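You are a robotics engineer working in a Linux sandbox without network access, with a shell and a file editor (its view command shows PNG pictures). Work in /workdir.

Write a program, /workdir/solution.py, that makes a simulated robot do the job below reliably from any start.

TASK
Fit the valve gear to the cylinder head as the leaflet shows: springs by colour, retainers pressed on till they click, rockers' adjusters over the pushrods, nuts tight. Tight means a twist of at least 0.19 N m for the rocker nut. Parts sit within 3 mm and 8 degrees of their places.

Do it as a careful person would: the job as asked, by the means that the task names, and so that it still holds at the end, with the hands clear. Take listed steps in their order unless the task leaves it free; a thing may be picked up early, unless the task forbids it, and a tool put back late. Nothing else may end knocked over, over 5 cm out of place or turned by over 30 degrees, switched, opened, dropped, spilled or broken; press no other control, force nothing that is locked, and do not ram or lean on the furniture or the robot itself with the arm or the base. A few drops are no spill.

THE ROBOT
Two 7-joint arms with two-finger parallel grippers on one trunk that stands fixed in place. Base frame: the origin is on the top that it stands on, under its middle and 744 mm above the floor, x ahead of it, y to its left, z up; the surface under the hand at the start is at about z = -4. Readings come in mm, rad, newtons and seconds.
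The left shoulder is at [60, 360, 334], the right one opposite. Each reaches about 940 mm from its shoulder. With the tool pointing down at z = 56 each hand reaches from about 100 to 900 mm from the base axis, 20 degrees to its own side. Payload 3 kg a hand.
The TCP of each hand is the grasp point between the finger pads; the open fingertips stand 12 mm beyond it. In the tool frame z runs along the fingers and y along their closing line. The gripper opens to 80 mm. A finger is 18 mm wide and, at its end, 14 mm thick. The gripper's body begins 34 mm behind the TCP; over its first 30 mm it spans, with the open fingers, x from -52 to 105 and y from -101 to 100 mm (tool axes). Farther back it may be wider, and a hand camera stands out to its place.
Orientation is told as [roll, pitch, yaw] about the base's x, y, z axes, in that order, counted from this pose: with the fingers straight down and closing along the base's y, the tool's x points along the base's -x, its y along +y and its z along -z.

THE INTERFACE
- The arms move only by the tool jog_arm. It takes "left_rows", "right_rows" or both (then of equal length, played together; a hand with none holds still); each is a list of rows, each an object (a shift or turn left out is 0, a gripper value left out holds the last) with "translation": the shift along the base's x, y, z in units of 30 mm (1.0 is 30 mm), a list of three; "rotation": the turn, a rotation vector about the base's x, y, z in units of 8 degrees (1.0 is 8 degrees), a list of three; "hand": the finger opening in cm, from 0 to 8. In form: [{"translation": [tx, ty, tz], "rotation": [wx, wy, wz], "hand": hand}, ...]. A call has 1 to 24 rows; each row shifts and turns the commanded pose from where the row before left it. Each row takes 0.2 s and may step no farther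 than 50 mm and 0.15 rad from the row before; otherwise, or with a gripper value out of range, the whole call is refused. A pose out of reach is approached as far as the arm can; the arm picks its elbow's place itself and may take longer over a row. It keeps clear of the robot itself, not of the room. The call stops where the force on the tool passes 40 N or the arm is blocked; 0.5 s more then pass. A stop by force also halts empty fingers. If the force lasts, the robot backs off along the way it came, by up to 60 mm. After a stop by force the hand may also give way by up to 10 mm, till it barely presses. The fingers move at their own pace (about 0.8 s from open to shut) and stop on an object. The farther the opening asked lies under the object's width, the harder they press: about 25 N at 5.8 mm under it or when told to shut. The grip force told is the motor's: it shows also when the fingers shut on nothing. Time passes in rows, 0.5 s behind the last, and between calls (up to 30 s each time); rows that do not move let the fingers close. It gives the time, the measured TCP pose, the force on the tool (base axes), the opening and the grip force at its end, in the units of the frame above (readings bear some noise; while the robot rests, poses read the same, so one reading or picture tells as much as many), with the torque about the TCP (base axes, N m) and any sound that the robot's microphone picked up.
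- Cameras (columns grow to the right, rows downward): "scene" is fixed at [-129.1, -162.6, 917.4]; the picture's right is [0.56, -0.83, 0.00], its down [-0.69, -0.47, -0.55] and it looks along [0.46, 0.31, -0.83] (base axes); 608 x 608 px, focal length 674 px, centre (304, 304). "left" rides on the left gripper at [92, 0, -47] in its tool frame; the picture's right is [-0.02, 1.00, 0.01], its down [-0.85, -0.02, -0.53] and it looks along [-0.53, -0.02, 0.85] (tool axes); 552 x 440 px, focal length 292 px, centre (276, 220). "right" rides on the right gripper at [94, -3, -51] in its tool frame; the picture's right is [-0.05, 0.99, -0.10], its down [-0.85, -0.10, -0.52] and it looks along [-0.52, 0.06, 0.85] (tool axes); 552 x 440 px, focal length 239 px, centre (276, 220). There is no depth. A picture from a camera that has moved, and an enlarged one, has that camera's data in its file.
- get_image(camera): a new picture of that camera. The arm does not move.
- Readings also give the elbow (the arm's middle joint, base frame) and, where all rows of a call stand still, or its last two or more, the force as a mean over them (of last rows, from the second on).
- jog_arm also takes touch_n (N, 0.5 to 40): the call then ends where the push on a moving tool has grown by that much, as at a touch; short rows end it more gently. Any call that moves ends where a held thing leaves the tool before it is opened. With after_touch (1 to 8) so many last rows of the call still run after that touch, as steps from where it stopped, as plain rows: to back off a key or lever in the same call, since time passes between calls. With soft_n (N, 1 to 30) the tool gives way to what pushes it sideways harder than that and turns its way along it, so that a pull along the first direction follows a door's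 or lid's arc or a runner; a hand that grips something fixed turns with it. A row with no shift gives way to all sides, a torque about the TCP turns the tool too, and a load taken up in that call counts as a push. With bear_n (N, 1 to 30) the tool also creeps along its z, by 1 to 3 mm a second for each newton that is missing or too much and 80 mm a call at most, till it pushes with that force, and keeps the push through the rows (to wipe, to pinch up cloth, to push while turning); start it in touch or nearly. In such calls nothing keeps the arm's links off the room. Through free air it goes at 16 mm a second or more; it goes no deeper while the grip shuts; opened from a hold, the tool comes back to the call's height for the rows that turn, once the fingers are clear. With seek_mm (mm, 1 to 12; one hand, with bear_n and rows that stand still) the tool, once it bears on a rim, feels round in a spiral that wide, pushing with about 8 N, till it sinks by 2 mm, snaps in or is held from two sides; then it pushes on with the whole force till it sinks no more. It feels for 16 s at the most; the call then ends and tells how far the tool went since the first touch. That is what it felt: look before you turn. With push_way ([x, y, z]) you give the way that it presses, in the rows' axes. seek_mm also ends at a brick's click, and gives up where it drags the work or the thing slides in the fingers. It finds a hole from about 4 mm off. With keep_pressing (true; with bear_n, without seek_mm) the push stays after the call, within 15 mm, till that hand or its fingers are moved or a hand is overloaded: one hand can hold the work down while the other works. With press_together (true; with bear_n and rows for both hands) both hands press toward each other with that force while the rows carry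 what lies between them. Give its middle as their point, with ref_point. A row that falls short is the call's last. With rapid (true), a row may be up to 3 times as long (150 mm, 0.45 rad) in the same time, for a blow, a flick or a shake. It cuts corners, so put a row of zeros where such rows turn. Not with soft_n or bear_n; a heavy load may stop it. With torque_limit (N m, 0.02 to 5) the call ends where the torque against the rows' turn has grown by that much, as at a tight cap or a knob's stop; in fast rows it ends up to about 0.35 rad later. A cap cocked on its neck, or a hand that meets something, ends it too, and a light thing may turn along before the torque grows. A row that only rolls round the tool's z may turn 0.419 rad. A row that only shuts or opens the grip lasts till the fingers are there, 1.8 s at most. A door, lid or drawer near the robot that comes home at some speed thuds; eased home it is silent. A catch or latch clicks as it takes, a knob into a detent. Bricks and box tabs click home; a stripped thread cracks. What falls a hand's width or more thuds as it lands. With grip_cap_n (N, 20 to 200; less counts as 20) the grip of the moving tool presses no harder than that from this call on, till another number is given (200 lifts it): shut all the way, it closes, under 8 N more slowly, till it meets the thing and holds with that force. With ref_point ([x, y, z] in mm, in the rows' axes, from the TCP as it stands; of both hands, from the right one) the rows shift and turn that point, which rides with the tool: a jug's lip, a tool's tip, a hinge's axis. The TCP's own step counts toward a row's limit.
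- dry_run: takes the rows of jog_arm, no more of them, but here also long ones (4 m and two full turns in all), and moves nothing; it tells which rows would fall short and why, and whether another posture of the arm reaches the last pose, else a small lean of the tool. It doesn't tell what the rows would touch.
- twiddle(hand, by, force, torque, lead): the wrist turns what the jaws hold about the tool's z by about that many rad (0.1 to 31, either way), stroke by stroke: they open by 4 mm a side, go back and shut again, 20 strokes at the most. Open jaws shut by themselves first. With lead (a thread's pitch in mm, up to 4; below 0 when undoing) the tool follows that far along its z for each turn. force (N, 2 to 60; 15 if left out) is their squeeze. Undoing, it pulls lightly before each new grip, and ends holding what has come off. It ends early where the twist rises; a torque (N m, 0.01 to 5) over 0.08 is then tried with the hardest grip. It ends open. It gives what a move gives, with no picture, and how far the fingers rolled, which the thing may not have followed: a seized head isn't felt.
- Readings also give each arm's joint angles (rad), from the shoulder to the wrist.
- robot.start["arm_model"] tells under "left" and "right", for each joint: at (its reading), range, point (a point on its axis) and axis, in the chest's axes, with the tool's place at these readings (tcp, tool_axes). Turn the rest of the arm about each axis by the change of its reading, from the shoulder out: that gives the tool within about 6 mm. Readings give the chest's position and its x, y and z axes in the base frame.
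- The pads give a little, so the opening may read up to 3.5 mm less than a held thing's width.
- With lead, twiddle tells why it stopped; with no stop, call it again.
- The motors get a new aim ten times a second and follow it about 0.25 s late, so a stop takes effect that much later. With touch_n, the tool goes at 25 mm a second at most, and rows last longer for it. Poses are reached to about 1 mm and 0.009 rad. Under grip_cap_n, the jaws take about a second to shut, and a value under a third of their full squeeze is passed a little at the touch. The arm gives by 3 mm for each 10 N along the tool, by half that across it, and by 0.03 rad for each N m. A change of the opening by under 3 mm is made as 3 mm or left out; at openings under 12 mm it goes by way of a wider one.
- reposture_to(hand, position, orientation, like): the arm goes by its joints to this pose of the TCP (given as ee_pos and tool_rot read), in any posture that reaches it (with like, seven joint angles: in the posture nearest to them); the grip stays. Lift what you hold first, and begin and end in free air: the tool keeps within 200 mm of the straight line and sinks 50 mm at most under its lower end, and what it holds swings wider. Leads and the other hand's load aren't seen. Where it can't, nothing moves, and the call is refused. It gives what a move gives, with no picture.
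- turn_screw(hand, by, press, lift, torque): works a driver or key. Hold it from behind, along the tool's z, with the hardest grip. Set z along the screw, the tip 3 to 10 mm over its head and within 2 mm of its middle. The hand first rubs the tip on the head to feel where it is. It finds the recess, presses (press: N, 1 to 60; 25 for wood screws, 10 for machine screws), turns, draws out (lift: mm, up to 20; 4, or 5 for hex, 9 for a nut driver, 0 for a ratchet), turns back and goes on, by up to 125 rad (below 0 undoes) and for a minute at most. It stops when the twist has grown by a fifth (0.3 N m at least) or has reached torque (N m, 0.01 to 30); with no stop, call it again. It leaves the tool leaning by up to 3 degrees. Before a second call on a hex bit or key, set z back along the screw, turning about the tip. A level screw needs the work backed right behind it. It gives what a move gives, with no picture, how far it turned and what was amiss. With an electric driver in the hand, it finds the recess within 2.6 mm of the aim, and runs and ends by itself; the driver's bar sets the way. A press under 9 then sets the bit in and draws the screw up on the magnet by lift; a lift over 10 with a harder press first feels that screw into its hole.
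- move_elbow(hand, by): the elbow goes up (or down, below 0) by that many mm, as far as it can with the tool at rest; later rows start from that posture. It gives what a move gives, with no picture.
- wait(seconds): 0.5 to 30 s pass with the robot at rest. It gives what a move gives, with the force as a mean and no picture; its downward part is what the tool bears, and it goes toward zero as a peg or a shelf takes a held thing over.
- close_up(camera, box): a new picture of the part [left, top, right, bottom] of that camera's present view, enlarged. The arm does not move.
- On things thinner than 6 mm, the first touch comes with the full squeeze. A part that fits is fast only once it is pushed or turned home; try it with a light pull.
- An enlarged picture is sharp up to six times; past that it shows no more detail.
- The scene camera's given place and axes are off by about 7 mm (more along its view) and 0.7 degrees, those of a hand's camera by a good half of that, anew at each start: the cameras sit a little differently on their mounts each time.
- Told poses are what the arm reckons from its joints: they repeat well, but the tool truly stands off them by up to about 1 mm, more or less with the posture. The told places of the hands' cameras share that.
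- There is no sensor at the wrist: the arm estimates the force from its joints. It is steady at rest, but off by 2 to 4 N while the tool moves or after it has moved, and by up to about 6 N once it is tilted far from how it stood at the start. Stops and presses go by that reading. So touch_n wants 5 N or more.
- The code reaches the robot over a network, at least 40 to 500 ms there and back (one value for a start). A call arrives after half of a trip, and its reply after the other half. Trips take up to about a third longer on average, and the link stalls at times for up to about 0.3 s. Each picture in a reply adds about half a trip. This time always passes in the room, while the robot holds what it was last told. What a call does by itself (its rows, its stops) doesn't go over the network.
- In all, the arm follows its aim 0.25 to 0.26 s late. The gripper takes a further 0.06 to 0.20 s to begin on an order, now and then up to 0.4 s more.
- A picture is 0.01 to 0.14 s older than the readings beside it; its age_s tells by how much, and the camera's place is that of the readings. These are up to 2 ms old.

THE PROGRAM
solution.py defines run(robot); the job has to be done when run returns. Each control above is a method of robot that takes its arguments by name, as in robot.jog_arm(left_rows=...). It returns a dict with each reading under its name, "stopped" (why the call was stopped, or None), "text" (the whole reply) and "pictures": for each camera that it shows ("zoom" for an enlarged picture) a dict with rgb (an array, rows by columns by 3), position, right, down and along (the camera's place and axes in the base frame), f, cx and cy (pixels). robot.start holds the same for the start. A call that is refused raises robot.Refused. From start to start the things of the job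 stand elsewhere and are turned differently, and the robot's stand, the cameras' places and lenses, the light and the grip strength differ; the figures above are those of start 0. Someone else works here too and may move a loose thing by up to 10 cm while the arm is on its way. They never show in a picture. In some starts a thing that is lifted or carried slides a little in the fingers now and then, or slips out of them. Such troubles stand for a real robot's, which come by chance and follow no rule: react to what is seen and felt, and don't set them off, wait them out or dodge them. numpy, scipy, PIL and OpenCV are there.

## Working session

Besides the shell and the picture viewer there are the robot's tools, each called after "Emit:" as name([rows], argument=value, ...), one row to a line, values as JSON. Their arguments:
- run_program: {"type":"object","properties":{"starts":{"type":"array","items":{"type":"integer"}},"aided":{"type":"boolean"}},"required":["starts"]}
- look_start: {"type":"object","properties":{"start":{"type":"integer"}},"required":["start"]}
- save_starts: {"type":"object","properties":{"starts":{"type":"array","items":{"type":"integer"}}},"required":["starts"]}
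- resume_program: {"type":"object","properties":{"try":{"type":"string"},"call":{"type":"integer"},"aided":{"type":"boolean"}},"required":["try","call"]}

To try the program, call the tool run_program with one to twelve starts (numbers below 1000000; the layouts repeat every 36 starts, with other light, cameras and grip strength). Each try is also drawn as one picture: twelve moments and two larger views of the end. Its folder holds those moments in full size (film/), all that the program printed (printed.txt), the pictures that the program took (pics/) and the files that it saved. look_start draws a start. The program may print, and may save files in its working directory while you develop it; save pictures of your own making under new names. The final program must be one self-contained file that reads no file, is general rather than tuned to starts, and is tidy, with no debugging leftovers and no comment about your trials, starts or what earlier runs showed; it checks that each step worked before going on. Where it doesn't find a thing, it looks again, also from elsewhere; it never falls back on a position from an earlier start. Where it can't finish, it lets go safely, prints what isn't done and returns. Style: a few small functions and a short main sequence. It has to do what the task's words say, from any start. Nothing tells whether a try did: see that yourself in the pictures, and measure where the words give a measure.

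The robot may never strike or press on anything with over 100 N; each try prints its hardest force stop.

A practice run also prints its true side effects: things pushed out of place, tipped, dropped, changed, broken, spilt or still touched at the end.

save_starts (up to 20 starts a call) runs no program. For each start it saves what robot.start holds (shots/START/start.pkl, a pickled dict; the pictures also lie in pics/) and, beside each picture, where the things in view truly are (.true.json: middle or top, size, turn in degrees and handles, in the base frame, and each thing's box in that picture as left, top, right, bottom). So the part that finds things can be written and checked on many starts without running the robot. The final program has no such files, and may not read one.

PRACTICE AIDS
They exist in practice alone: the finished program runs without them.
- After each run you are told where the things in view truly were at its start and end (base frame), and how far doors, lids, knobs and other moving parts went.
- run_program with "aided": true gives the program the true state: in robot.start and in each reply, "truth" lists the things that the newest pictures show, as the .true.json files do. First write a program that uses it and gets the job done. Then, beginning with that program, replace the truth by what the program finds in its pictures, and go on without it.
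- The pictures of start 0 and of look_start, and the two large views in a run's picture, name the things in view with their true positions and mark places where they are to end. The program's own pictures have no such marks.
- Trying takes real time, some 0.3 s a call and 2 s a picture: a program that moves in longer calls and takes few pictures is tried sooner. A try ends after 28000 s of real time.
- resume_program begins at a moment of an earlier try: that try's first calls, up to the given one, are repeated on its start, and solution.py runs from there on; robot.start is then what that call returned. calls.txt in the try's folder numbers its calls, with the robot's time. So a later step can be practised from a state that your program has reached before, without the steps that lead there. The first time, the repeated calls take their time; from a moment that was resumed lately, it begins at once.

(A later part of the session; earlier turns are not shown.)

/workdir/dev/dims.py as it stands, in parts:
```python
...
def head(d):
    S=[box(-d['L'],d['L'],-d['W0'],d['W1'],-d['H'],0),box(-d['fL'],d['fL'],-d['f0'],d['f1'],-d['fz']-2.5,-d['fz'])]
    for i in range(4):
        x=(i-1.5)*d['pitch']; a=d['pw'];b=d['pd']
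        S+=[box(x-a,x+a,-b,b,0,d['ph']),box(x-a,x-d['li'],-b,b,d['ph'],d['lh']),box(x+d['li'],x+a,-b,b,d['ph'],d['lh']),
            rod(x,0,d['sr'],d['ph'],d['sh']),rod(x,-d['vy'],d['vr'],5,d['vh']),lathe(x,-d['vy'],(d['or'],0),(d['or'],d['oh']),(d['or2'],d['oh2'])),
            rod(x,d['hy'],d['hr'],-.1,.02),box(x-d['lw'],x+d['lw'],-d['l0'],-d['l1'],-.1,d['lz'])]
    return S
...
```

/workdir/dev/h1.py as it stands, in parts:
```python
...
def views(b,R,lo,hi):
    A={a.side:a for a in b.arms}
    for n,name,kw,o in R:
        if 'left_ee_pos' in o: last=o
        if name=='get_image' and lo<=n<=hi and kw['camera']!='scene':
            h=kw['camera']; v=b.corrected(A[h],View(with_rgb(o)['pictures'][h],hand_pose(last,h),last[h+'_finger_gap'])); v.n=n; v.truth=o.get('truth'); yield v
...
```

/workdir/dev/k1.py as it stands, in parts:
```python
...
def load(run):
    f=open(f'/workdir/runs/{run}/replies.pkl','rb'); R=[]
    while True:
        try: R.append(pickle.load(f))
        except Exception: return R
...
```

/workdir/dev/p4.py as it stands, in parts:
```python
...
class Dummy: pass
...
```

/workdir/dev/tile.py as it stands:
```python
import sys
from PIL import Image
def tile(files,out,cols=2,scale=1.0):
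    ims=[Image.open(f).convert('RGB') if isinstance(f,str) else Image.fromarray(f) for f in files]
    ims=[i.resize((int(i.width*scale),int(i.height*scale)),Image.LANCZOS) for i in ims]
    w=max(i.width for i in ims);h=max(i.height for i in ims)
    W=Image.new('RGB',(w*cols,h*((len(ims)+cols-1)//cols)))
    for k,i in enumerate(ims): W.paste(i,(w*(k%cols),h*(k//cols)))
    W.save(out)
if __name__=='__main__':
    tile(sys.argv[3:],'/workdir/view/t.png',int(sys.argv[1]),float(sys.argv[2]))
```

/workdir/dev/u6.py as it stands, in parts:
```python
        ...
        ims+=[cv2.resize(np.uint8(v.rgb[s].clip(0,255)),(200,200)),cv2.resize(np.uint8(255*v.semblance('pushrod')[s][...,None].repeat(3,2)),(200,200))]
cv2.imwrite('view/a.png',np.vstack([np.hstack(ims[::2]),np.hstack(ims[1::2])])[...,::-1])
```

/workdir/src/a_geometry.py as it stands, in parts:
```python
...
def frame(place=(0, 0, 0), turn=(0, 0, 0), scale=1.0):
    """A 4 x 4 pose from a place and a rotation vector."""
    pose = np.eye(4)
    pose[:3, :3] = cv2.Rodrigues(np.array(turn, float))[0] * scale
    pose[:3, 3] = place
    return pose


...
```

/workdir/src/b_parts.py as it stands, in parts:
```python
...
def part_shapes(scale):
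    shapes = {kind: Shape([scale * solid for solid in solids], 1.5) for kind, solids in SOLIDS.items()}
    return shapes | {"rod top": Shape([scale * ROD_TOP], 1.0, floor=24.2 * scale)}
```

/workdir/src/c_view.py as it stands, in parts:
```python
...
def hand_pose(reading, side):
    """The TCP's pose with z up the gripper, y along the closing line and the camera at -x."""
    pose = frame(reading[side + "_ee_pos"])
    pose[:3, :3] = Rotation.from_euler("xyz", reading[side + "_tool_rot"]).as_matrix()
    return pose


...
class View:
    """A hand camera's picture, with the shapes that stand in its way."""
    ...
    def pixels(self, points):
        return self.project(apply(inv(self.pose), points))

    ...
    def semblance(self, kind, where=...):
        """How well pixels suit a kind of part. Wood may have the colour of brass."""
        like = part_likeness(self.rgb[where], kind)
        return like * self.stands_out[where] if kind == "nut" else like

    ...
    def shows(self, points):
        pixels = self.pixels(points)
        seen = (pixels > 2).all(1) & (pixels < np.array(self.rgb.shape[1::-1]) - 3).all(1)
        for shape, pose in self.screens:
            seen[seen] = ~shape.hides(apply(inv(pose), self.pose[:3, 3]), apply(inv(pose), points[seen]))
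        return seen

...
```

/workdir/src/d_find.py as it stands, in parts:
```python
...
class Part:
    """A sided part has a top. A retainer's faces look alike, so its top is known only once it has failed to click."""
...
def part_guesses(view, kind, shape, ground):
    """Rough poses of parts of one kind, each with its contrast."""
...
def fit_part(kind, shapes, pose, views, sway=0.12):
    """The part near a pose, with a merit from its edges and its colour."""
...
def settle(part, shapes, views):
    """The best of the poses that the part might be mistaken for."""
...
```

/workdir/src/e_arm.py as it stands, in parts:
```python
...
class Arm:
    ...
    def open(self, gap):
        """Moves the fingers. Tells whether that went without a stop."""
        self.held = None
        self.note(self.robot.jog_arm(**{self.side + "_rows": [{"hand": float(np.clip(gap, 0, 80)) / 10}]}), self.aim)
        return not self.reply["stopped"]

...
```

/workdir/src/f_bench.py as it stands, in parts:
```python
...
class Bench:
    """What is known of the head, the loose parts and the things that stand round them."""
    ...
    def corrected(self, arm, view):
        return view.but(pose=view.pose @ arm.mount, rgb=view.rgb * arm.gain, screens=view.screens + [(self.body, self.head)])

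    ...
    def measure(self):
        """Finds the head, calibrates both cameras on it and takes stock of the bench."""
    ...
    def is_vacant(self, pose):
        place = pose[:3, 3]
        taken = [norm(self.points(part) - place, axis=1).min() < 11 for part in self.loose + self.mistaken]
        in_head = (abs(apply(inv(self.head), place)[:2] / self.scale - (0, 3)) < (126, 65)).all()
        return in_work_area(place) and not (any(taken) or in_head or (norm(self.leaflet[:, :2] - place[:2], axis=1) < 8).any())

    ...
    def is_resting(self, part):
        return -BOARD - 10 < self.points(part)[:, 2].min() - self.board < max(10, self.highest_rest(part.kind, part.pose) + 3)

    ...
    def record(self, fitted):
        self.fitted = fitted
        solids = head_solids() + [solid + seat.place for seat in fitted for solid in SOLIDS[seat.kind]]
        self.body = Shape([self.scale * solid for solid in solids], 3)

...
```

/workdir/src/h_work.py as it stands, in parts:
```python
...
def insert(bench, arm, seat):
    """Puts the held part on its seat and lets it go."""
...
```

```bash
cd /workdir; ls runs/049_start105/pics | head -8; ls runs/049_start105/pics | wc -l; cat runs/049_start105/pics/$(ls runs/049_start105/pics | grep json | sed -n 30p); echo; wc -l runs/049*/calls.txt; cat dev/data.py | head -40; cat dev/g5.py | head -20
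```

```text
000_left.json
000_left.png
000_right.json
000_right.png
000_scene.json
000_scene.png
010_left.json
010_left.png
536
{"position": [286.5, -585.5, 369.0], "right": [0.0959, 0.9937, -0.0578], "down": [0.9954, -0.0961, -0.0007], "along": [-0.0062, -0.0575, -0.9983], "f": 266.9, "cx": 276.0, "cy": 220.0, "age_s": 0.084}
  1061 runs/049_start100/calls.txt
  1159 runs/049_start101/calls.txt
  1155 runs/049_start102/calls.txt
   804 runs/049_start103/calls.txt
  1265 runs/049_start104/calls.txt
   982 runs/049_start105/calls.txt
   942 runs/049_start106/calls.txt
  1139 runs/049_start107/calls.txt
  8507 total
import sys,glob,pickle,time
sys.path.insert(0,'/workdir/dev')
from tile import tile
import numpy as np
np.set_printoptions(precision=2,suppress=True,linewidth=200)
def load_src(g,upto='z'):
    for f in sorted(glob.glob('/workdir/src/*.py')):
        if f.split('/')[-1][0]<=upto: exec(compile(open(f).read(),f,'exec'),g)
def folder(k): return [d for n in ('009','010','011','012') for d in glob.glob(f'/workdir/runs/{n}_start{k}')][0]
def raw(k,n): return pickle.load(open(f'{folder(k)}/{n}.pkl','rb'))
def truth(k):
    out=[]
    for f in sorted(glob.glob(folder(k)+'/*.pkl')):
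        for t in pickle.load(open(f,'rb'))['truth']:
            if not any(t['name']==u['name'] and np.linalg.norm(np.subtract(t['centre'],u['centre']))<8 for u in out): out.append(t)
    return out

def draw(v,items,k=2,screens=True,crop=None,text=()):
    import cv2
    im=cv2.resize(np.clip(v.rgb,0,255).astype(np.uint8),None,fx=k,fy=k,interpolation=cv2.INTER_CUBIC)
    keep=v.screens
    if not screens: v.screens=[]
    allp=[]
    for i,(sh,T) in enumerate(items):
        P=v.outline(sh,T)[0]; px=v.pixels(P@T[:3,:3].T+T[:3,3]); allp+=list(px)
        for p in px: cv2.circle(im,tuple(((p+.5)*k-.5).round().astype(int)),0 if k<2 else 1,(255,0,255),-1)
        if text and len(px): cv2.putText(im,text[i],tuple((px.min(0)*k).astype(int)),0,.45,(255,255,255),1)
    v.screens=keep
    if crop and allp:
        a=np.maximum(np.min(allp,0)-crop,0)*k; b=(np.max(allp,0)+crop)*k
        im=im[int(a[1]):int(b[1]),int(a[0]):int(b[0])]
    return np.ascontiguousarray(im)
def records(folder):
    import cv2
    out=[]; f=open(f'/workdir/runs/{folder}/replies.pkl','rb')
    while True:
        try: out.append(pickle.load(f))
        except Exception: break
    files=sorted(glob.glob(f'/workdir/runs/{folder}/pics/*.png'),key=lambda n:int(n.split('/')[-1].split('_')[0]))
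    files=[n for n in files if int(n.split('/')[-1].split('_')[0])>0]
from g1 import *
np.set_printoptions(precision=2,suppress=True,linewidth=200)
def state(run,st):
    b,_,T=bench_for(run,0); d=pickle.load(open(f"runs/{run}/state_{st}.pkl","rb")); vars(b).update(d); b.loose=[Part(*p) for p in d['loose']]; b.active=b.arms[0]; b.record([Seat(f[0],f[2]) for f in d['fitted']]); return b
def one(a):
    run,st,kind='044_start46','spring3','blue spring'; pose=frame((312.2,354.5,20.7),a*UP)@turned(y=1.56)
    b=state(run,st); T=Part(kind,pose,.7); b.loose=[p for p in b.loose if p.kind!=kind]+[T]; seat=Seat(kind,int(st[-1])-1); rate_seat(b,seat)
    t0=time.time(); pl=plan_pick(b,seat,b.loose); s=f'{a:.2f} pick {pl[0]:.0f}'
    if pl[0]>60:
        pl=plan_drag(b,seat,b.loose); s+=f'  drag {pl[0]:.0f} {len(pl)>1 and (pl[1].side,pl[2][:3,3],pl[2][:3,2],pl[2][:3,1],pl[3][:3,3])} {time.time()-t0:.0f}'
    return s
if __name__=='__main__':
  with mp.Pool(2) as P:
    for s in P.imap(one,np.arange(12)*np.pi/6): print(s,flush=True)
```

```bash
cd /workdir; cat > dev/z1.py <<'E'
import sys,glob,json,numpy as np
def timeline(run):
    C=[l.split() for l in open(f'/workdir/runs/{run}/calls.txt')]; P=sorted((f for f in glob.glob(f'/workdir/runs/{run}/pics/*.json') if '/000_' not in f),key=lambda f:int(f.split('/')[-1].split('_')[0]))
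    out=[];t=0;seq=[];i=0
    for c in C:
        d=float(c[1])-t;t=float(c[1])
        if c[3]=='get_image': out.append((int(c[0]),seq,np.array(json.load(open(P[i]))['position']),P[i]));seq=[];i+=1
        else: seq.append(('' if c[3]=='jog_arm' else c[3][:2])+f'{d:.1f}')
    return out
if __name__=='__main__':
  for run in sys.argv[1:]:
    T=timeline(run); print(run)
    for a,b in zip(T,T[1:]):
        d=b[2]-a[2]
        if np.linalg.norm(d[:2])<15 and -62<d[2]<0 and len(b[1])>1 and b[2][2]>110: print('  ',b[0],b[2].round(),round(d[2],1),*b[1])
E
python3 dev/z1.py 049_start105
```

```text
049_start105
   104 [177. -10. 132.] -57.9 1.7 5.7 4.2
   136 [174. -88. 127.] -61.0 1.7 5.6 4.0
   175 [ 188. -145.  130.] -56.4 2.1 5.8 3.9
   213 [ 188. -194.  137.] -56.7 2.1 5.7 4.2
   243 [180. -10. 149.] -18.4 2.0 3.7
   283 [ 192. -112.  146.] -19.4 2.2 3.5
   319 [ 194. -166.  146.] -19.2 2.1 3.4
   388 [ 191. -193.  155.] -20.0 2.4 3.6
   422 [420. -19. 140.] -30.5 1.6 5.4
   452 [423. -73. 140.] -30.9 2.2 5.1
   482 [ 427. -125.  139.] -33.1 2.4 5.3
   512 [ 429. -178.  140.] -31.8 2.1 5.4
   551 [386. -14. 154.] -38.9 1.7 5.7 1.9
   584 [387. -68. 155.] -38.5 1.7 5.7 1.8
   685 [ 390. -121.  153.] -39.8 1.8 5.7 1.8
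```

```bash
cd /workdir; python3 -c "
import sys; sys.path.insert(0,'dev')
from z1 import *
for n,s,p,f in timeline('049_start105'):
    if 80<n<720: print(n,*p.round().astype(int),'|',*s)
"
```

```text
85 214 147 250 | 31.6 2.4 18.7 5.8 1.8 re1.6 re1.5 re1.6 dr0.4 1.1
87 214 147 119 | 6.6
94 214 146 251 | 1.7 3.0 1.8 1.3 1.7 1.7
98 180 -10 252 | 2.3 dr0.5 1.1
100 178 -10 190 | 3.6
104 177 -10 132 | 1.7 5.7 4.2
109 179 -10 208 | 2.1 1.5 2.1 1.2
116 242 30 251 | 2.7 1.1 3.2 2.2 dr0.4 1.1
118 242 30 119 | 6.6
125 242 30 251 | 1.8 2.9 1.7 1.6 1.7 1.7
130 179 -86 250 | 2.3 re1.6 dr0.4 2.3
132 178 -86 188 | 3.6
136 174 -88 127 | 1.7 5.6 4.0
141 180 -86 207 | 1.5 1.5 2.2 1.1
153 327 144 248 | 2.8 2.3 3.4 5.4 re2.0 re2.4 5.3 re1.8 re1.7 dr0.5 2.3
155 327 145 115 | 6.7
162 351 -86 247 | 1.7 2.9 1.8 1.4 1.7 3.2
169 186 -146 246 | 4.6 re1.6 re1.6 re1.7 dr0.5 1.1
171 186 -145 186 | 3.7
175 188 -145 130 | 2.1 5.8 3.9
180 188 -145 204 | 1.6 1.6 2.1 1.1
193 215 198 256 | 2.9 1.1 2.9 4.5 re1.9 re2.1 4.3 re1.5 re1.6 re1.6 dr0.5 1.2
195 211 202 124 | 6.6
202 224 189 250 | 1.7 2.9 1.7 1.6 1.7 1.9
207 189 -193 255 | 2.3 re1.5 dr0.5 2.8
209 189 -193 194 | 3.6
213 188 -194 137 | 2.1 5.7 4.2
218 186 -192 208 | 1.7 1.5 2.1 1.2
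225 264 142 251 | 2.9 2.1 9.5 3.4 dr0.5 1.1
227 264 142 97 | 7.5
234 264 141 250 | 1.7 3.1 1.8 1.3 1.7 2.8
238 180 -11 251 | 3.3 dr0.5 1.1
240 179 -10 168 | 4.5
243 180 -10 149 | 2.0 3.7
248 179 -10 208 | 2.1 1.6 1.7 1.1
265 175 0 248 | 1.9 1.1 4.1 3.7 2.3 1.3 4.3 5.4 re2.2 re2.4 5.9 re1.7 re1.7 re1.7 dr0.4 1.4
267 176 0 94 | 7.4
274 192 -44 248 | 1.6 2.9 1.7 1.4 1.7 2.1
278 191 -113 249 | 3.2 dr0.4 1.2
280 191 -112 166 | 4.6
283 192 -112 146 | 2.2 3.5
288 192 -112 205 | 2.1 1.7 1.8 1.1
299 264 90 248 | 2.1 1.1 4.2 3.4 2.3 1.3 3.5 3.7 dr0.5 1.9
301 264 89 93 | 7.4
308 298 -54 247 | 1.7 2.9 1.7 1.3 1.8 2.9
314 194 -165 248 | 4.2 re1.7 re1.7 dr0.4 1.1
316 194 -166 166 | 4.5
319 194 -166 146 | 2.1 3.4
324 194 -165 205 | 1.6 1.6 1.7 1.1
335 128 93 220 | 2.3 1.2 4.0 2.7 3.7 1.3 4.8 3.5 dr0.5 1.9
337 128 93 58 | 7.8
344 185 -33 248 | 1.7 2.9 1.7 1.6 1.7 2.8
350 300 72 222 | 7.1 re1.7 re1.6 dr0.5 1.4
355 305 68 83 | 7.9 3.1 1.3 2.9
357 300 71 222 | 2.0
370 175 173 257 | 1.9 3.3 5.9 re2.1 re2.7 re2.1 5.1 re1.6 re1.6 re1.6 dr0.4 1.2
372 167 184 103 | 7.4
379 181 163 251 | 1.5 2.9 1.7 1.5 1.7 2.0
383 190 -192 256 | 3.2 dr0.5 2.1
385 190 -192 175 | 4.5
388 191 -193 155 | 2.4 3.6
393 186 -193 208 | 1.6 1.5 1.7 1.1
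404 391 150 250 | 2.4 1.2 4.1 3.8 2.2 3.1 7.3 3.3 dr0.4 1.2
406 391 149 152 | 5.2
413 371 165 251 | 1.6 3.0 1.7 1.5 1.8 1.7
417 418 -20 253 | 4.1 dr0.4 1.5
419 419 -20 171 | 4.4
422 420 -19 140 | 1.6 5.4
427 421 -20 207 | 2.0 1.6 1.9 1.1
434 338 295 251 | 2.4 1.3 3.6 4.0 dr0.4 1.1
436 338 295 152 | 5.3
443 337 295 251 | 1.5 3.0 1.7 1.3 1.7 1.6
447 424 -72 249 | 4.6 dr0.4 1.9
449 422 -72 171 | 4.4
452 423 -73 140 | 2.2 5.1
457 423 -72 208 | 1.6 1.4 2.0 1.1
464 375 199 250 | 2.3 1.7 2.9 3.5 dr0.4 1.2
466 374 199 152 | 5.3
473 366 199 250 | 1.5 3.0 1.7 1.3 1.7 1.5
477 425 -125 251 | 4.1 dr0.4 2.7
479 425 -125 172 | 4.4
482 427 -125 139 | 2.4 5.3
487 426 -125 207 | 1.6 1.5 2.1 1.1
494 358 248 251 | 3.0 2.0 2.3 3.7 dr0.5 1.1
496 358 248 152 | 5.4
503 356 247 251 | 1.5 3.0 1.8 1.3 1.8 1.5
507 428 -178 253 | 4.2 dr0.5 3.1
509 429 -178 172 | 4.5
512 429 -178 140 | 2.1 5.4
517 429 -178 209 | 1.6 1.5 2.0 1.1
530 415 -506 249 | 3.1 2.3 6.4 5.8 1.4 re1.9 re1.7 re2.0 re2.3 2.8 dr0.4 1.8
532 414 -506 98 | 8.7
539 324 -507 249 | 1.6 3.0 1.7 1.6 1.7 3.1
545 385 -16 247 | 6.1 re1.6 re1.4 dr0.7 1.1
547 385 -16 193 | 3.5
551 386 -14 154 | 1.7 5.7 1.9
556 384 -16 204 | 1.6 1.6 1.5 1.1
564 297 -410 246 | 2.4 1.2 2.3 5.9 1.3 dr0.5 1.2
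566 297 -410 96 | 8.6
573 296 -411 248 | 1.9 3.0 1.7 1.3 1.8 2.0
578 387 -69 248 | 6.2 1.3 dr0.5 1.2
580 388 -69 193 | 3.5
584 387 -68 155 | 1.7 5.7 1.8
589 387 -68 204 | 1.8 1.5 1.6 1.1
596 354 -417 295 | 3.2 1.1 2.4 4.5 dr0.5 3.0
598 217 -400 144 | 11.7
605 331 -470 248 | 1.6 2.9 1.7 1.4 1.4 3.6
611 349 -403 296 | 4.0 4.6 re1.7 dr0.4 2.3
613 224 -377 144 | 10.1
620 353 -344 248 | 1.7 3.0 1.7 1.6 1.7 3.5
625 426 -414 296 | 8.0 re1.6 dr0.4 2.4
630 443 -415 163 | 7.5 3.0 1.3 2.8
632 426 -414 296 | 2.0
638 356 -414 245 | 3.1 2.1 1.2 dr0.5 1.5
640 356 -414 98 | 8.3
647 295 -414 248 | 1.7 3.0 1.7 1.5 1.7 2.1
652 237 75 247 | 6.4 re1.6 dr0.4 1.7
657 238 74 112 | 8.0 2.9 1.3 3.0
659 237 74 247 | 2.0
665 237 76 248 | 2.8 2.1 1.2 dr0.4 1.8
667 237 76 97 | 8.4
674 270 -39 247 | 1.6 2.9 1.8 1.3 1.8 2.7
679 390 -121 247 | 3.3 re1.7 dr0.4 1.2
681 390 -121 193 | 3.7
685 390 -121 153 | 1.8 5.7 1.8
690 390 -121 205 | 2.1 1.5 1.5 1.1
696 287 -586 368 | 2.5 1.1 1.5 5.7 1.2
698 295 -586 368 | 1.3
700 335 -437 368 | 2.9
702 287 -435 369 | 2.3
704 287 -286 368 | 2.3
706 375 -286 368 | 2.6
708 407 -137 369 | 2.9
710 286 -136 368 | 2.7
717 284 579 373 | 4.8 re2.3 re2.0 re2.4 1.5 1.9
719 294 579 373 | 1.4
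```

```bash
cd /workdir; cat src/c_view.py | sed -n 1,75p; grep -n "def hand_pose" -A6 src/a_geometry.py; sed -n 40,60p dev/data.py; cat dev/g1.py | head -30
```

```text
# ---------------------------------------------------------------- pictures

def hand_pose(reading, side):
    """The TCP's pose with z up the gripper, y along the closing line and the camera at -x."""
    pose = frame(reading[side + "_ee_pos"])
    pose[:3, :3] = Rotation.from_euler("xyz", reading[side + "_tool_rot"]).as_matrix()
    return pose


def finger_solids(gap):
    g = gap / 2
    return [solid * (1, s, 1) for s in (-1, 1) for solid in (
        box(-10.5, 10.5, g - 1, g + 15.5, -13.5, 8),
        np.vstack([box(-11, 11, g + 7, g + 16, 6, 7), box(-12, 12, g + 9, g + 26, 24, 35)]))]


def likeness(rgb, kind):
    """From 0 to 1: how well colours suit a kind of thing."""
    r, g, b = np.moveaxis(np.log((rgb + 10) / 150), -1, 0)
    mean, spread = np.float32(TINTS[kind])
    misfit = (((np.stack([r - g, g - b, (r + g + b) / 3], -1) - mean) / spread) ** 2).sum(-1)
    return 1 / (1 + (misfit / 4) ** 2)


def part_likeness(rgb, kind):
    return np.maximum(likeness(rgb, kind), likeness(rgb, "glare") if kind in ("nut", "rocker", "pushrod") else 0)


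class View:
    """A hand camera's picture, with the shapes that stand in its way."""

    def __init__(self, picture, hand, gap):
        self.rgb = cv2.GaussianBlur(picture["rgb"].astype(np.float32), (0, 0), 0.7)
        self.focal, self.centre = picture["f"], np.array([picture["cx"], picture["cy"]]) - 0.5
        self.pose = frame(picture["position"])
        self.pose[:3, :3] = Rotation.from_matrix(np.c_[picture["right"], picture["down"], picture["along"]]).as_matrix()
        self.hand, self.screens = hand, [(Shape(finger_solids(gap), 30), hand)]
        self.unhanded = self.clear()
        background = cv2.medianBlur(np.uint8(self.rgb), 2 * int(40 * self.focal / max(self.pose[2, 3], 120)) + 1)
        self.stands_out = 1 - likeness(140 * (self.rgb + 10) / (np.float32(background) + 10), "unchanged")

    def but(self, **changes):
        view = copy.copy(self)
        vars(view).update(changes)
        return view

    def project(self, points):
        return self.centre + self.focal * points[..., :2] / np.maximum(points[..., 2:], 1)

    def pixels(self, points):
        return self.project(apply(inv(self.pose), points))

    def on_level(self, pixels, z):
        rays = np.c_[(np.reshape(pixels, (-1, 2)) - self.centre) / self.focal, np.ones(len(pixels))] @ self.pose[:3, :3].T
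        return self.pose[:3, 3] + rays * (z - self.pose[2, 3]) / np.minimum(rays[:, 2:], -0.05)

    def colours(self, pixels):
        grid = np.atleast_2d(pixels[..., 0]).astype(np.float32), np.atleast_2d(pixels[..., 1]).astype(np.float32)
        return cv2.remap(self.rgb, *grid, cv2.INTER_LINEAR, borderMode=cv2.BORDER_REPLICATE).reshape(*pixels.shape[:-1], 3)

    def semblance(self, kind, where=...):
        """How well pixels suit a kind of part. Wood may have the colour of brass."""
        like = part_likeness(self.rgb[where], kind)
        return like * self.stands_out[where] if kind == "nut" else like

    def evened(self, kind):
        """The view with the bright stripes on one kind of part toned down."""
        def colours(pixels):
            rgb = self.colours(pixels)
            return rgb / 2 + 30 + 70 * part_likeness(rgb, kind)[..., None]

        return self.but(colours=colours)

    def shows(self, points):
        pixels = self.pixels(points)
    files=[n for n in files if int(n.split('/')[-1].split('_')[0])>0]
    for r,n in zip([r for r in out if r[1] in('get_image','close_up')],files): r[3]['file']=n
    return out
def with_rgb(o):
    import cv2
    o=dict(o)
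    if 'file' in o: o['pictures']={c:dict(p,rgb=cv2.imread(o['file'])[...,::-1].copy()) for c,p in o['pictures'].items()}
    return o
from t5 import *
import p4, multiprocessing as mp
p4.log=lambda *a:0
def rest(b,arm,seat):
    pl=plan_drop(b,resting_hands(b,arm,seat),arm.gap); g=chosen(pl)[1]; k=seat.kind
    q=Part(k,g@arm.held.pose); up=frame(q.place)@squared(q,UP); up=shifted(z=b.board-apply(up,b.shapes[k].corners)[:,2].min())@up
    b.loose.append(Part(k,up,.7)); seat.rests.append(q.place); return f'REST {q.place.round()} {q.lean:.2f} c {pl[0]:.1f}'
def take(b,seat,parts):
    pl=plan_pick(b,seat,parts); arm,goal,gap,grip=chosen(pl); p=grip.part; b.swaps+=arm is not b.active; b.active=arm; q=ranked_postures(b,arm,goal,b.obstacles(p))[0][1]
    b.loose.remove(p); arm.held=grip.held; arm.reply=dict(arm.reply,**{arm.side+'_finger_gap':grip.width-1})
    return arm,pl[0]-min(seat.costs.values(),default=0),f'{seat} {arm.side[0]} {p.place.round()} lean {p.lean:.2f} tilt {np.arccos(min(1,goal[2,2])):.2f} q3 {q[2]:.1f} gap {gap:.0f} gc {grip.cost:.1f} held {grip.held.place.round(1)} {grip.held.lean:.2f} c {pl[0]:.1f}'
def sim(b,out):
    rests=b.swaps=0
    for step in STEPS:
      seats=[Seat(b.colours[st] if step=='spring' else step,st) for st in range(4)]
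      for seat,part in list(hemmed_in(b,seats)):
        arm,c,s=take(b,seat,[part]); out.append(f'EARLY before {step}: {s} {rest(b,arm,seat)}')
      for seat in seats:
        rate_seat(b,seat); ok=False
        for it in range(6):
            t0=time.time()
            try:
                arm,c,s=take(b,seat,b.loose)
                if fitting_cost(arm,seat,arm.held)<handover_cost(seat):
                    pl=plan_drop(b,fitting_hands(b,arm,seat,arm.held),arm.gap)
                    if c>25 or pl[0]>14 or V: out.append(f'{s} FIT {pl[0]:.1f} t{time.time()-t0:.1f}')
                    if pl[0]<np.inf: ok=True; break
                r=rest(b,arm,seat); rests+=1
                if V or it>1 or c>38 or time.time()-t0>12: out.append(f'{s} {r} t{time.time()-t0:.1f}')
            except Trouble as e: break
```

```bash
cd /workdir; cat > dev/z2.py <<'E'
# offline bench from a tidy run
from g1 import *
import json
from z1 import timeline
def pic(f):
    d=json.load(open(f)); d['rgb']=cv2.imread(f[:-4]+'png')[...,::-1].copy(); return d
def campose(p):
    T=frame(p['position']); T[:3,:3]=Rotation.from_matrix(np.c_[p['right'],p['down'],p['along']]).as_matrix(); return T
def bench_tidy(run):
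    k=int(run.split('start')[1]); r=Dummy(); r.start=pickle.load(open(f'/workdir/shots/{k}/start.pkl','rb')); b=Bench(r); A={a.side:a for a in b.arms}
    M={s:inv(campose(r.start['pictures'][s]))@hand_pose(r.start,s) for s in A}; T=timeline(run)
    def raw(i,gap=0):
        f=T[i][3]; s='left' if 'left' in f else 'right'; p=pic(f); v=View(p,campose(p)@M[s],gap); v.n=T[i][0]; return A[s],v
    cache=f'/workdir/runs/{run}/tcal.pkl'
    if not os.path.exists(cache):
        it=iter(range(len(T)))
        b.sweep=lambda arm,shift:[raw(next(it))[1] for _ in range(8)]; b.circle=lambda arm,place:[raw(next(it),80)[1] for _ in range(4)]
        b.measure()
        d={k:getattr(b,k) for k in ('head','scale','leaflet','cloths','rack','mat','bare','wall','colours','counted')}
        d.update(loose=[(p.kind,p.pose,p.merit) for p in b.loose],**{a.side:(a.mount,a.gain) for a in b.arms}); pickle.dump(d,open(cache,'wb'))
    d=pickle.load(open(cache,'rb')); vars(b).update(d); b.loose=[Part(*p) for p in d['loose']]; b.shapes=part_shapes(b.scale); b.record([]); b.active=b.arms[0]
    for a in b.arms: a.mount,a.gain=d[a.side]
    b.views=lambda n0,n1,gap=0:[b.corrected(*raw(i,gap)) for i in range(len(T)) if n0<=T[i][0]<=n1]
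    return b
if __name__=='__main__':
    for run in sys.argv[1:]:
        b=bench_tidy(run); print(run,b.head[:3,3],b.scale,b.board)
        for p in b.loose: print('  ',p.kind,p.place,round(p.lean,2),round(p.merit,2))
E
export OMP_NUM_THREADS=1 OPENBLAS_NUM_THREADS=1; (python3 dev/z2.py 049_start103 > /tmp/a.out 2>&1 & python3 dev/z2.py 049_start105 > /tmp/b.out 2>&1; wait); cat /tmp/a.out /tmp/b.out
```

```text
049_start103 [ 338.55 -179.09   55.18] 0.9258276390182867 12.591079394806428
   red spring [358.33  44.37  27.26] 0.0 0.65
   blue spring [327.57  72.58  27.53] 0.0 0.78
   blue spring [293.88 166.89  27.26] 0.0 0.77
   nut [ 349.23 -377.18   19.94] 0.0 0.75
   nut [ 327.81 -450.11   19.94] 0.0 0.71
   nut [ 371.68 -350.42   19.94] 0.0 0.76
   nut [ 379.7  -493.69   19.94] 0.0 0.72
   rocker [ 243.53 -363.36    9.07] 0.05 0.79
   rocker [ 503.39 -495.97   20.11] 0.01 0.78
   rocker [ 224.02 -281.66    9.48] 1.57 0.73
   rocker [ 530.15 -571.41    8.55] 0.01 0.71
   retainer [104.55 202.66   4.84] 0.0 0.66
   retainer [182.09 109.95  15.78] 0.0 0.63
   pushrod [634.14 402.12  15.49] 1.54 0.88
   red spring [346.02  -4.07  27.26] 0.0 0.62
   retainer [307.39 -41.19  15.78] 0.0 0.58
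   retainer [274.91  28.33  15.78] 0.0 0.56
   pushrod [409.49  78.22  45.46] 0.0 0.53
   pushrod [395.22 122.85  46.96] 0.0 0.53
   pushrod [380.92 167.24  46.15] 0.0 0.53
049_start105 [ 303.17 -106.01   49.42] 1.022120992294163 2.3989818591436816
   red spring [288.4   98.61  20.06] 0.0 0.86
   red spring [288.11 166.98  20.11] 0.0 0.84
   blue spring [281.98 215.65  20.  ] 0.0 0.82
   blue spring [320.46  71.99  20.5 ] 0.0 0.8
   nut [ 306.84 -343.52   10.75] 0.0 0.7
   nut [ 296.16 -454.97   10.76] 0.0 0.69
   nut [ 239.16 -271.56   10.62] 0.0 0.76
   rocker [ 220.66 -383.67   -0.64] 0.03 0.78
   rocker [ 383.11 -418.67   11.52] 0.03 0.7
   rocker [ 471.11 -442.54   11.14] 0.03 0.66
   retainer [273.36  53.67   7.02] 0.0 0.65
   retainer [178.95  85.57   7.19] 0.0 0.71
   retainer [ 99.55 185.26  -4.12] 0.0 0.76
   nut [ 294.57 -492.9    11.64] 0.0 0.61
   pushrod [369.34 211.66  41.28] 0.0 0.6
   pushrod [398.05  61.42  41.97] 0.0 0.56
   retainer [222.97 163.84   6.36] 0.0 0.56
   pushrod [379.03 161.58  41.26] 0.0 0.55
   pushrod [388.64 111.21  41.26] 0.0 0.54
```

```bash
cd /workdir; cat src/d_find.py
```

```text
# ---------------------------------------------------------------- finding loose parts

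class Part:
    """A sided part has a top. A retainer's faces look alike, so its top is known only once it has failed to click."""

    def __init__(self, kind, pose, merit=0.0, views=(), sided=False):
        self.kind, self.pose, self.merit, self.views = kind, pose, merit, list(views)
        self.sided = sided or kind in ("rocker", "nut")

    @property
    def place(self):
        return self.pose[:3, 3]

    @property
    def lean(self):
        """How far the part is from standing the way it is fitted."""
        return np.arccos(np.clip(self.pose[2, 2] if self.sided else abs(self.pose[2, 2]), -1, 1))

    def at(self, pose):
        return Part(self.kind, pose, sided=self.sided)

    def follow(self, earlier):
        """Takes over from an earlier sighting what the pictures can't show."""
        if self.kind == earlier.kind == "retainer":
            self.pose = self.pose @ turned(x=np.pi * (self.pose[:3, 2] @ earlier.pose[:3, 2] < 0))
            self.sided = earlier.sided
        return self


def peaks(score, count, floor=0.0):
    rows, cols = np.nonzero((score >= cv2.dilate(score, np.ones((9, 9)))) & (score > floor))
    return np.c_[cols, rows][np.argsort(-score[rows, cols])[:count]]


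def spots(image, size):
    return cv2.GaussianBlur(image, (0, 0), size) - cv2.GaussianBlur(image, (0, 0), 2 * size)


def silhouette(view, shape, pose, margin=0):
    """A mask of the shape as the view has it, and the pixel of the mask's corner."""
    corners = [view.pixels(apply(pose, solid)) for solid in shape.solids]
    low, high = (np.clip(f(np.vstack(corners), axis=0), -200, 800).astype(int) for f in (np.min, np.max))
    mask = np.zeros((high - low + 2 * margin + 2)[::-1], np.uint8)
    for pixels in corners:
        cv2.fillConvexPoly(mask, cv2.convexHull(np.int32((pixels - low + margin) * 8)), 1, shift=3)
    return mask, low - margin


def attitudes(kind):
    """The ways in which a loose part can lie."""
    lying = turned(x=np.pi / 2)
    if kind == "rocker":
        return [turned(z=a) @ turned(y=roll) for a in np.arange(16) * np.pi / 16 for roll in (0, np.pi / 2)]
    return [np.eye(4)] + [turned(z=a) @ lying for a in np.arange(16) * np.pi / (8 if kind == "nut" else 16)]


def covering_poses(view, like, shape, poses, reach):
    """Each pose shifted to where the shape best covers a patch of colour, and the contrast there."""
    padded = cv2.copyMakeBorder(like, 300, 500, 300, 400, cv2.BORDER_CONSTANT, value=0.3)
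    for pose in poses:
        slack = min(int(reach * view.focal / distance(view.pose, pose)), 90)
        mask, corner = silhouette(view, shape, pose, 5)
        rim = cv2.dilate(mask, np.ones((9, 9))) - mask
        (left, top), (rows, cols) = corner + 300 - slack, np.add(mask.shape, 2 * slack)
        score = cv2.matchTemplate(padded[top:top + rows, left:left + cols],
                                  np.float32(mask / max(mask.sum(), 1) - rim / max(rim.sum(), 1)), cv2.TM_CCORR)
        _, best, _, at = cv2.minMaxLoc(score)
        place = view.on_level([view.pixels(pose[:3, 3]) + at - slack], pose[2, 3])[0]
        yield best, frame(place - pose[:3, 3]) @ pose


def part_guesses(view, kind, shape, ground):
    """Rough poses of parts of one kind, each with its contrast."""
    def seeds(look):
        patches = spots(view.semblance(look) * view.clear(), 5 * view.focal / (view.pose[2, 3] - ground))
        return [(patches[seed[1], seed[0]], seed) for seed in peaks(patches, 25, 0.08)
                if in_work_area(view.on_level([seed], ground + 20)[0])]

    like, half = view.semblance(kind), shape.corners[:, 2].max()
    resting = [(attitude, ground - apply(attitude, shape.corners)[:, 2].min()) for attitude in attitudes(kind)]
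    for _, seed in seeds(kind):
        poses = [frame(view.on_level([seed], z)[0]) @ attitude for attitude, z in resting]
        first, *others = covering_poses(view, like, shape, poses, 30 if kind == "pushrod" else 10)
        yield from (found for found in (first, max(others, key=lambda f: f[0])) if found[0] > 0.33)
    for strength, seed in seeds("rod top") if kind == "pushrod" else []:
        yield 2 * strength, frame(view.on_level([seed], ground + 4 + 2 * half)[0] - half * UP)


def in_work_area(place):
    from_foot = np.abs(place[:2]) - (60, 357)
    on_robot = norm(from_foot) < 110 or (abs(from_foot) < (102, 95)).all() or norm(place[:2]) < 85
    return 30 < place[0] < 700 and abs(place[1]) < 740 and not on_robot


def colour_share(kind, points, views):
    """How much of what the views show at these points has the kind's colour."""
    shares = [likeness(view.colours(view.pixels(points)), kind)[view.shows(points)] for view in views]
    return np.concatenate(shares + [[0.0]]).mean()


def contrast(kind, shape, pose, view):
    """How much more the part's silhouette has its colour than the rim round it."""
    mask, corner = silhouette(view, shape, pose, 6)
    rim = cv2.dilate(mask, np.ones((11, 11))) - cv2.dilate(mask, np.ones((3, 3)))
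    shares = []
    for area in (mask, rim):
        pixels = np.argwhere(area)[::3, ::-1] + corner
        pixels = pixels[(pixels >= 0).all(1) & (pixels < view.rgb.shape[1::-1]).all(1)]
        pixels = pixels[view.unhanded[pixels[:, 1], pixels[:, 0]] > 0]
        shares.append(view.semblance(kind, (pixels[:, 1], pixels[:, 0])).sum() / (len(pixels) + 1))
    return shares[0] - shares[1]


def fit_part(kind, shapes, pose, views, sway=0.12):
    """The part near a pose, with a merit from its edges and its colour."""
    look, sway = ("rod top", 0) if kind == "pushrod" and pose[2, 2] > 0.95 else (kind, sway)
    shape, views = shapes[look], sorted(views, key=lambda view: distance(view.pose, pose))
    views = list(itertools.islice((view for view in views if view.shows(apply(pose, shape.points[::9])).mean() > 0.3), 4))
    if not views:
        return Part(kind, pose)
    reaches = np.geomspace(max(4, 5 * views[0].focal / distance(views[0].pose, pose)), 1.7, 6)
    plain = [view.evened(look) if look == "pushrod" else view for view in views]
    pose, support = fit(shape, pose, plain, [3, 3, 3, sway, sway, 0.1 * (kind == "rocker")], reaches)
    merit = support * np.clip(0.4 + 1.3 * np.mean([contrast(look, shape, pose, view) for view in views]), 0, 1)
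    if kind == "rocker":
        locknut = shape.solids[4] * (0.7, 1, 1)
        merit += 0.3 * np.subtract(*[colour_share("nut", apply(pose, locknut * (1, end, 1)), views) for end in (1, -1)])
    return Part(kind, pose, merit, views)


def lookalikes(kind):
    """Rounds of turns after which a part looks much the same."""
    if kind == "rocker":
        rolls = [turned(z=end) @ turned(y=roll) for end in (0, np.pi) for roll in np.arange(8) * np.pi / 4]
        return [rolls, [turned(x=pitch) for pitch in (-0.25, 0, 0.25)], rolls[:8]]
    leans = [turned(0.7 * np.cos(a), 0.7 * np.sin(a)) for a in np.arange(6) * np.pi / 3]
    return [[]] if kind == "pushrod" else [leans, [turned(x=np.pi)]]


def settle(part, shapes, views):
    """The best of the poses that the part might be mistaken for."""
    def best(poses):
        return max([part] + [fit_part(part.kind, shapes, pose, views) for pose in poses], key=lambda rival: rival.merit)

    if part.merit < 0.5:
        part = best(shifted(x, y) @ part.pose for x, y in ((6, 0), (-6, 0), (0, 6), (0, -6)))
    if part.kind not in ("rocker", "pushrod"):
        part = best(frame(part.place + z * UP) for z in (-10, -4, 2))
        part = best(frame(part.place) @ attitude for attitude in attitudes(part.kind)[1::2] if part.merit < 0.5)
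    for turns in lookalikes(part.kind):
        part = best(part.pose @ turn for turn in turns)
        part = best(shifted(z=z) @ part.pose for z in (-5, 5))
    if part.kind != "rocker" and part.lean < 0.35:
        part = fit_part(part.kind, shapes, frame(part.place), views, sway=0)
    return part


def head_guesses(view, level=52):
    """Poses of the head from rows of four evenly spaced bores or labels."""
    r, g, b = np.log(view.rgb + 25).transpose(2, 0, 1)
    size = 4 * view.focal / (view.pose[2, 3] - level)
    for score, y in ((-spots(r + g + b, size), SPAN), (spots(r + b - 2 * g, size) + abs(spots(r - b, size)), LABEL_Y)):
        points = view.on_level(peaks(score, 40), level)
            scale = norm(b - a) / np.ptp(STATIONS)
            if 0.85 < scale < 1.15 and all(norm(points - a - t * (b - a), axis=1).min() < 4 for t in (1 / 3, 2 / 3)):
                yield frame((a + b) / 2, np.arctan2(*(b - a)[1::-1]) * UP, scale) @ shifted(y=-y)


def calibrate(shape, poses, views, spread, reaches):
    """Fits a camera's mount along with a shape's place, yaw and size. Gives support, mount and the first pose."""
    def placed(pose, x):
        return pose @ frame(x[6:9], x[9] * UP, 1 + x[10])

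    def sighting(pose, view):
        return shape, view, lambda x: view.pose @ inv(view.pose @ frame(x[:3], x[3:6])) @ placed(pose, x)

    best, support = adjust([sighting(pose, view) for pose, view in zip(poses, views)], spread, reaches)
    return support, frame(best[:3], best[3:6]), placed(poses[0], best)


def large_patches(view, kind):
    patch = cv2.morphologyEx(np.uint8(likeness(view.rgb, kind) > 0.4) * view.clear(), cv2.MORPH_CLOSE, np.ones((7, 7)))
    mask = np.zeros_like(patch)
    for line in cv2.findContours(patch, cv2.RETR_EXTERNAL, cv2.CHAIN_APPROX_SIMPLE)[0]:
        if cv2.contourArea(line) > 1500:
            cv2.fillPoly(mask, [cv2.convexHull(line) if kind == "paper" else line], 1)
    return mask


def bulk(views, kind, table, height):
    """Points on the outside of what the views' large patches of one colour may be, sloping away from the robot."""
    axes = np.arange(150, 720, 10), np.arange(-780, 780, 10), table + np.arange(10, height, 10)
    grid = np.stack(np.meshgrid(*axes, indexing="ij"), -1)
    votes = np.zeros((2, *grid.shape[:3]))
    for view in views:
        pixels = np.float32(view.pixels(grid)).reshape(len(grid), -1, 2)
        mask, clear = large_patches(view, kind), cv2.erode(view.clear(), np.ones((21, 21)), borderValue=0)
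        votes += [cv2.remap(m * clear, pixels, None, cv2.INTER_NEAREST).reshape(grid.shape[:3]) for m in (mask, 1 - mask)]
    full = np.logical_and.accumulate(votes[1] <= 0.3 * votes[0], axis=2)
    foot = cv2.morphologyEx(np.uint8(full[..., 0] & (votes[0, ..., 0] > 0)), cv2.MORPH_OPEN, np.ones((3, 3)))
    full &= grid[..., 2] - table < 19 * (np.cumsum(foot, 0) * foot)[..., None]
    return grid[full & ~ndimage.binary_erosion(full)]
```

```bash
cd /workdir; cat > dev/z3.py <<'E'
from z2 import *
def crops(V,P,kind,r=60):
    ims=[]
    for v in V:
        px=v.pixels(P[None])[0].astype(int)
        if v.shows(P[None])[0] and len(ims)<12:
            a=np.clip(px-r,0,(552-2*r,440-2*r)); s=np.s_[a[1]:a[1]+2*r,a[0]:a[0]+2*r]
            ims+=[cv2.resize(np.uint8(v.rgb[s].clip(0,255)),(220,220)),cv2.resize(np.uint8(255*v.semblance(kind)[s][...,None].repeat(3,2)),(220,220))]
    ims+=[ims[0]*0]*(12-len(ims))
    return np.vstack([np.hstack(ims[::2]),np.hstack(ims[1::2])])[...,::-1]
if __name__=='__main__':
    b=bench_tidy('049_start105'); V=b.views(0,55)[:16]; P=np.array([520,-349,4.]); A=crops(V,P,'rocker')
    G=[(*g,v.n) for v in V for g in part_guesses(v,'rocker',b.shapes['rocker'],b.board)]; G=sorted(G,key=lambda g:-g[0])
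    print(len(G),'leaflet',b.leaflet.min(0),b.leaflet.max(0),norm(b.leaflet[:,:2]-P[:2],axis=1).min())
    for i,(c,p,n) in enumerate(G):
        if norm((p[:3,3]-P)[:2])<30:
            q=fit_part('rocker',b.shapes,p,V); s=settle(q,b.shapes,q.views); print(i,round(c,2),b.is_vacant(p),p[:3,3],n,'->',q.place,round(q.merit,2),s.place,round(s.lean,2),round(s.merit,2),b.is_resting(s))
    b=bench_tidy('049_start103'); V=b.views(0,55)[:16]; B=crops(V,np.array([634,402,15.]),'pushrod')
    cv2.imwrite('view/a.png',np.vstack([A,B]))
E
export OMP_NUM_THREADS=1 OPENBLAS_NUM_THREADS=1; python3 dev/z3.py
```

```text
60 leaflet [ 470.  -300.     0.9] [710.  770.  270.9] 89.56003573022959
```

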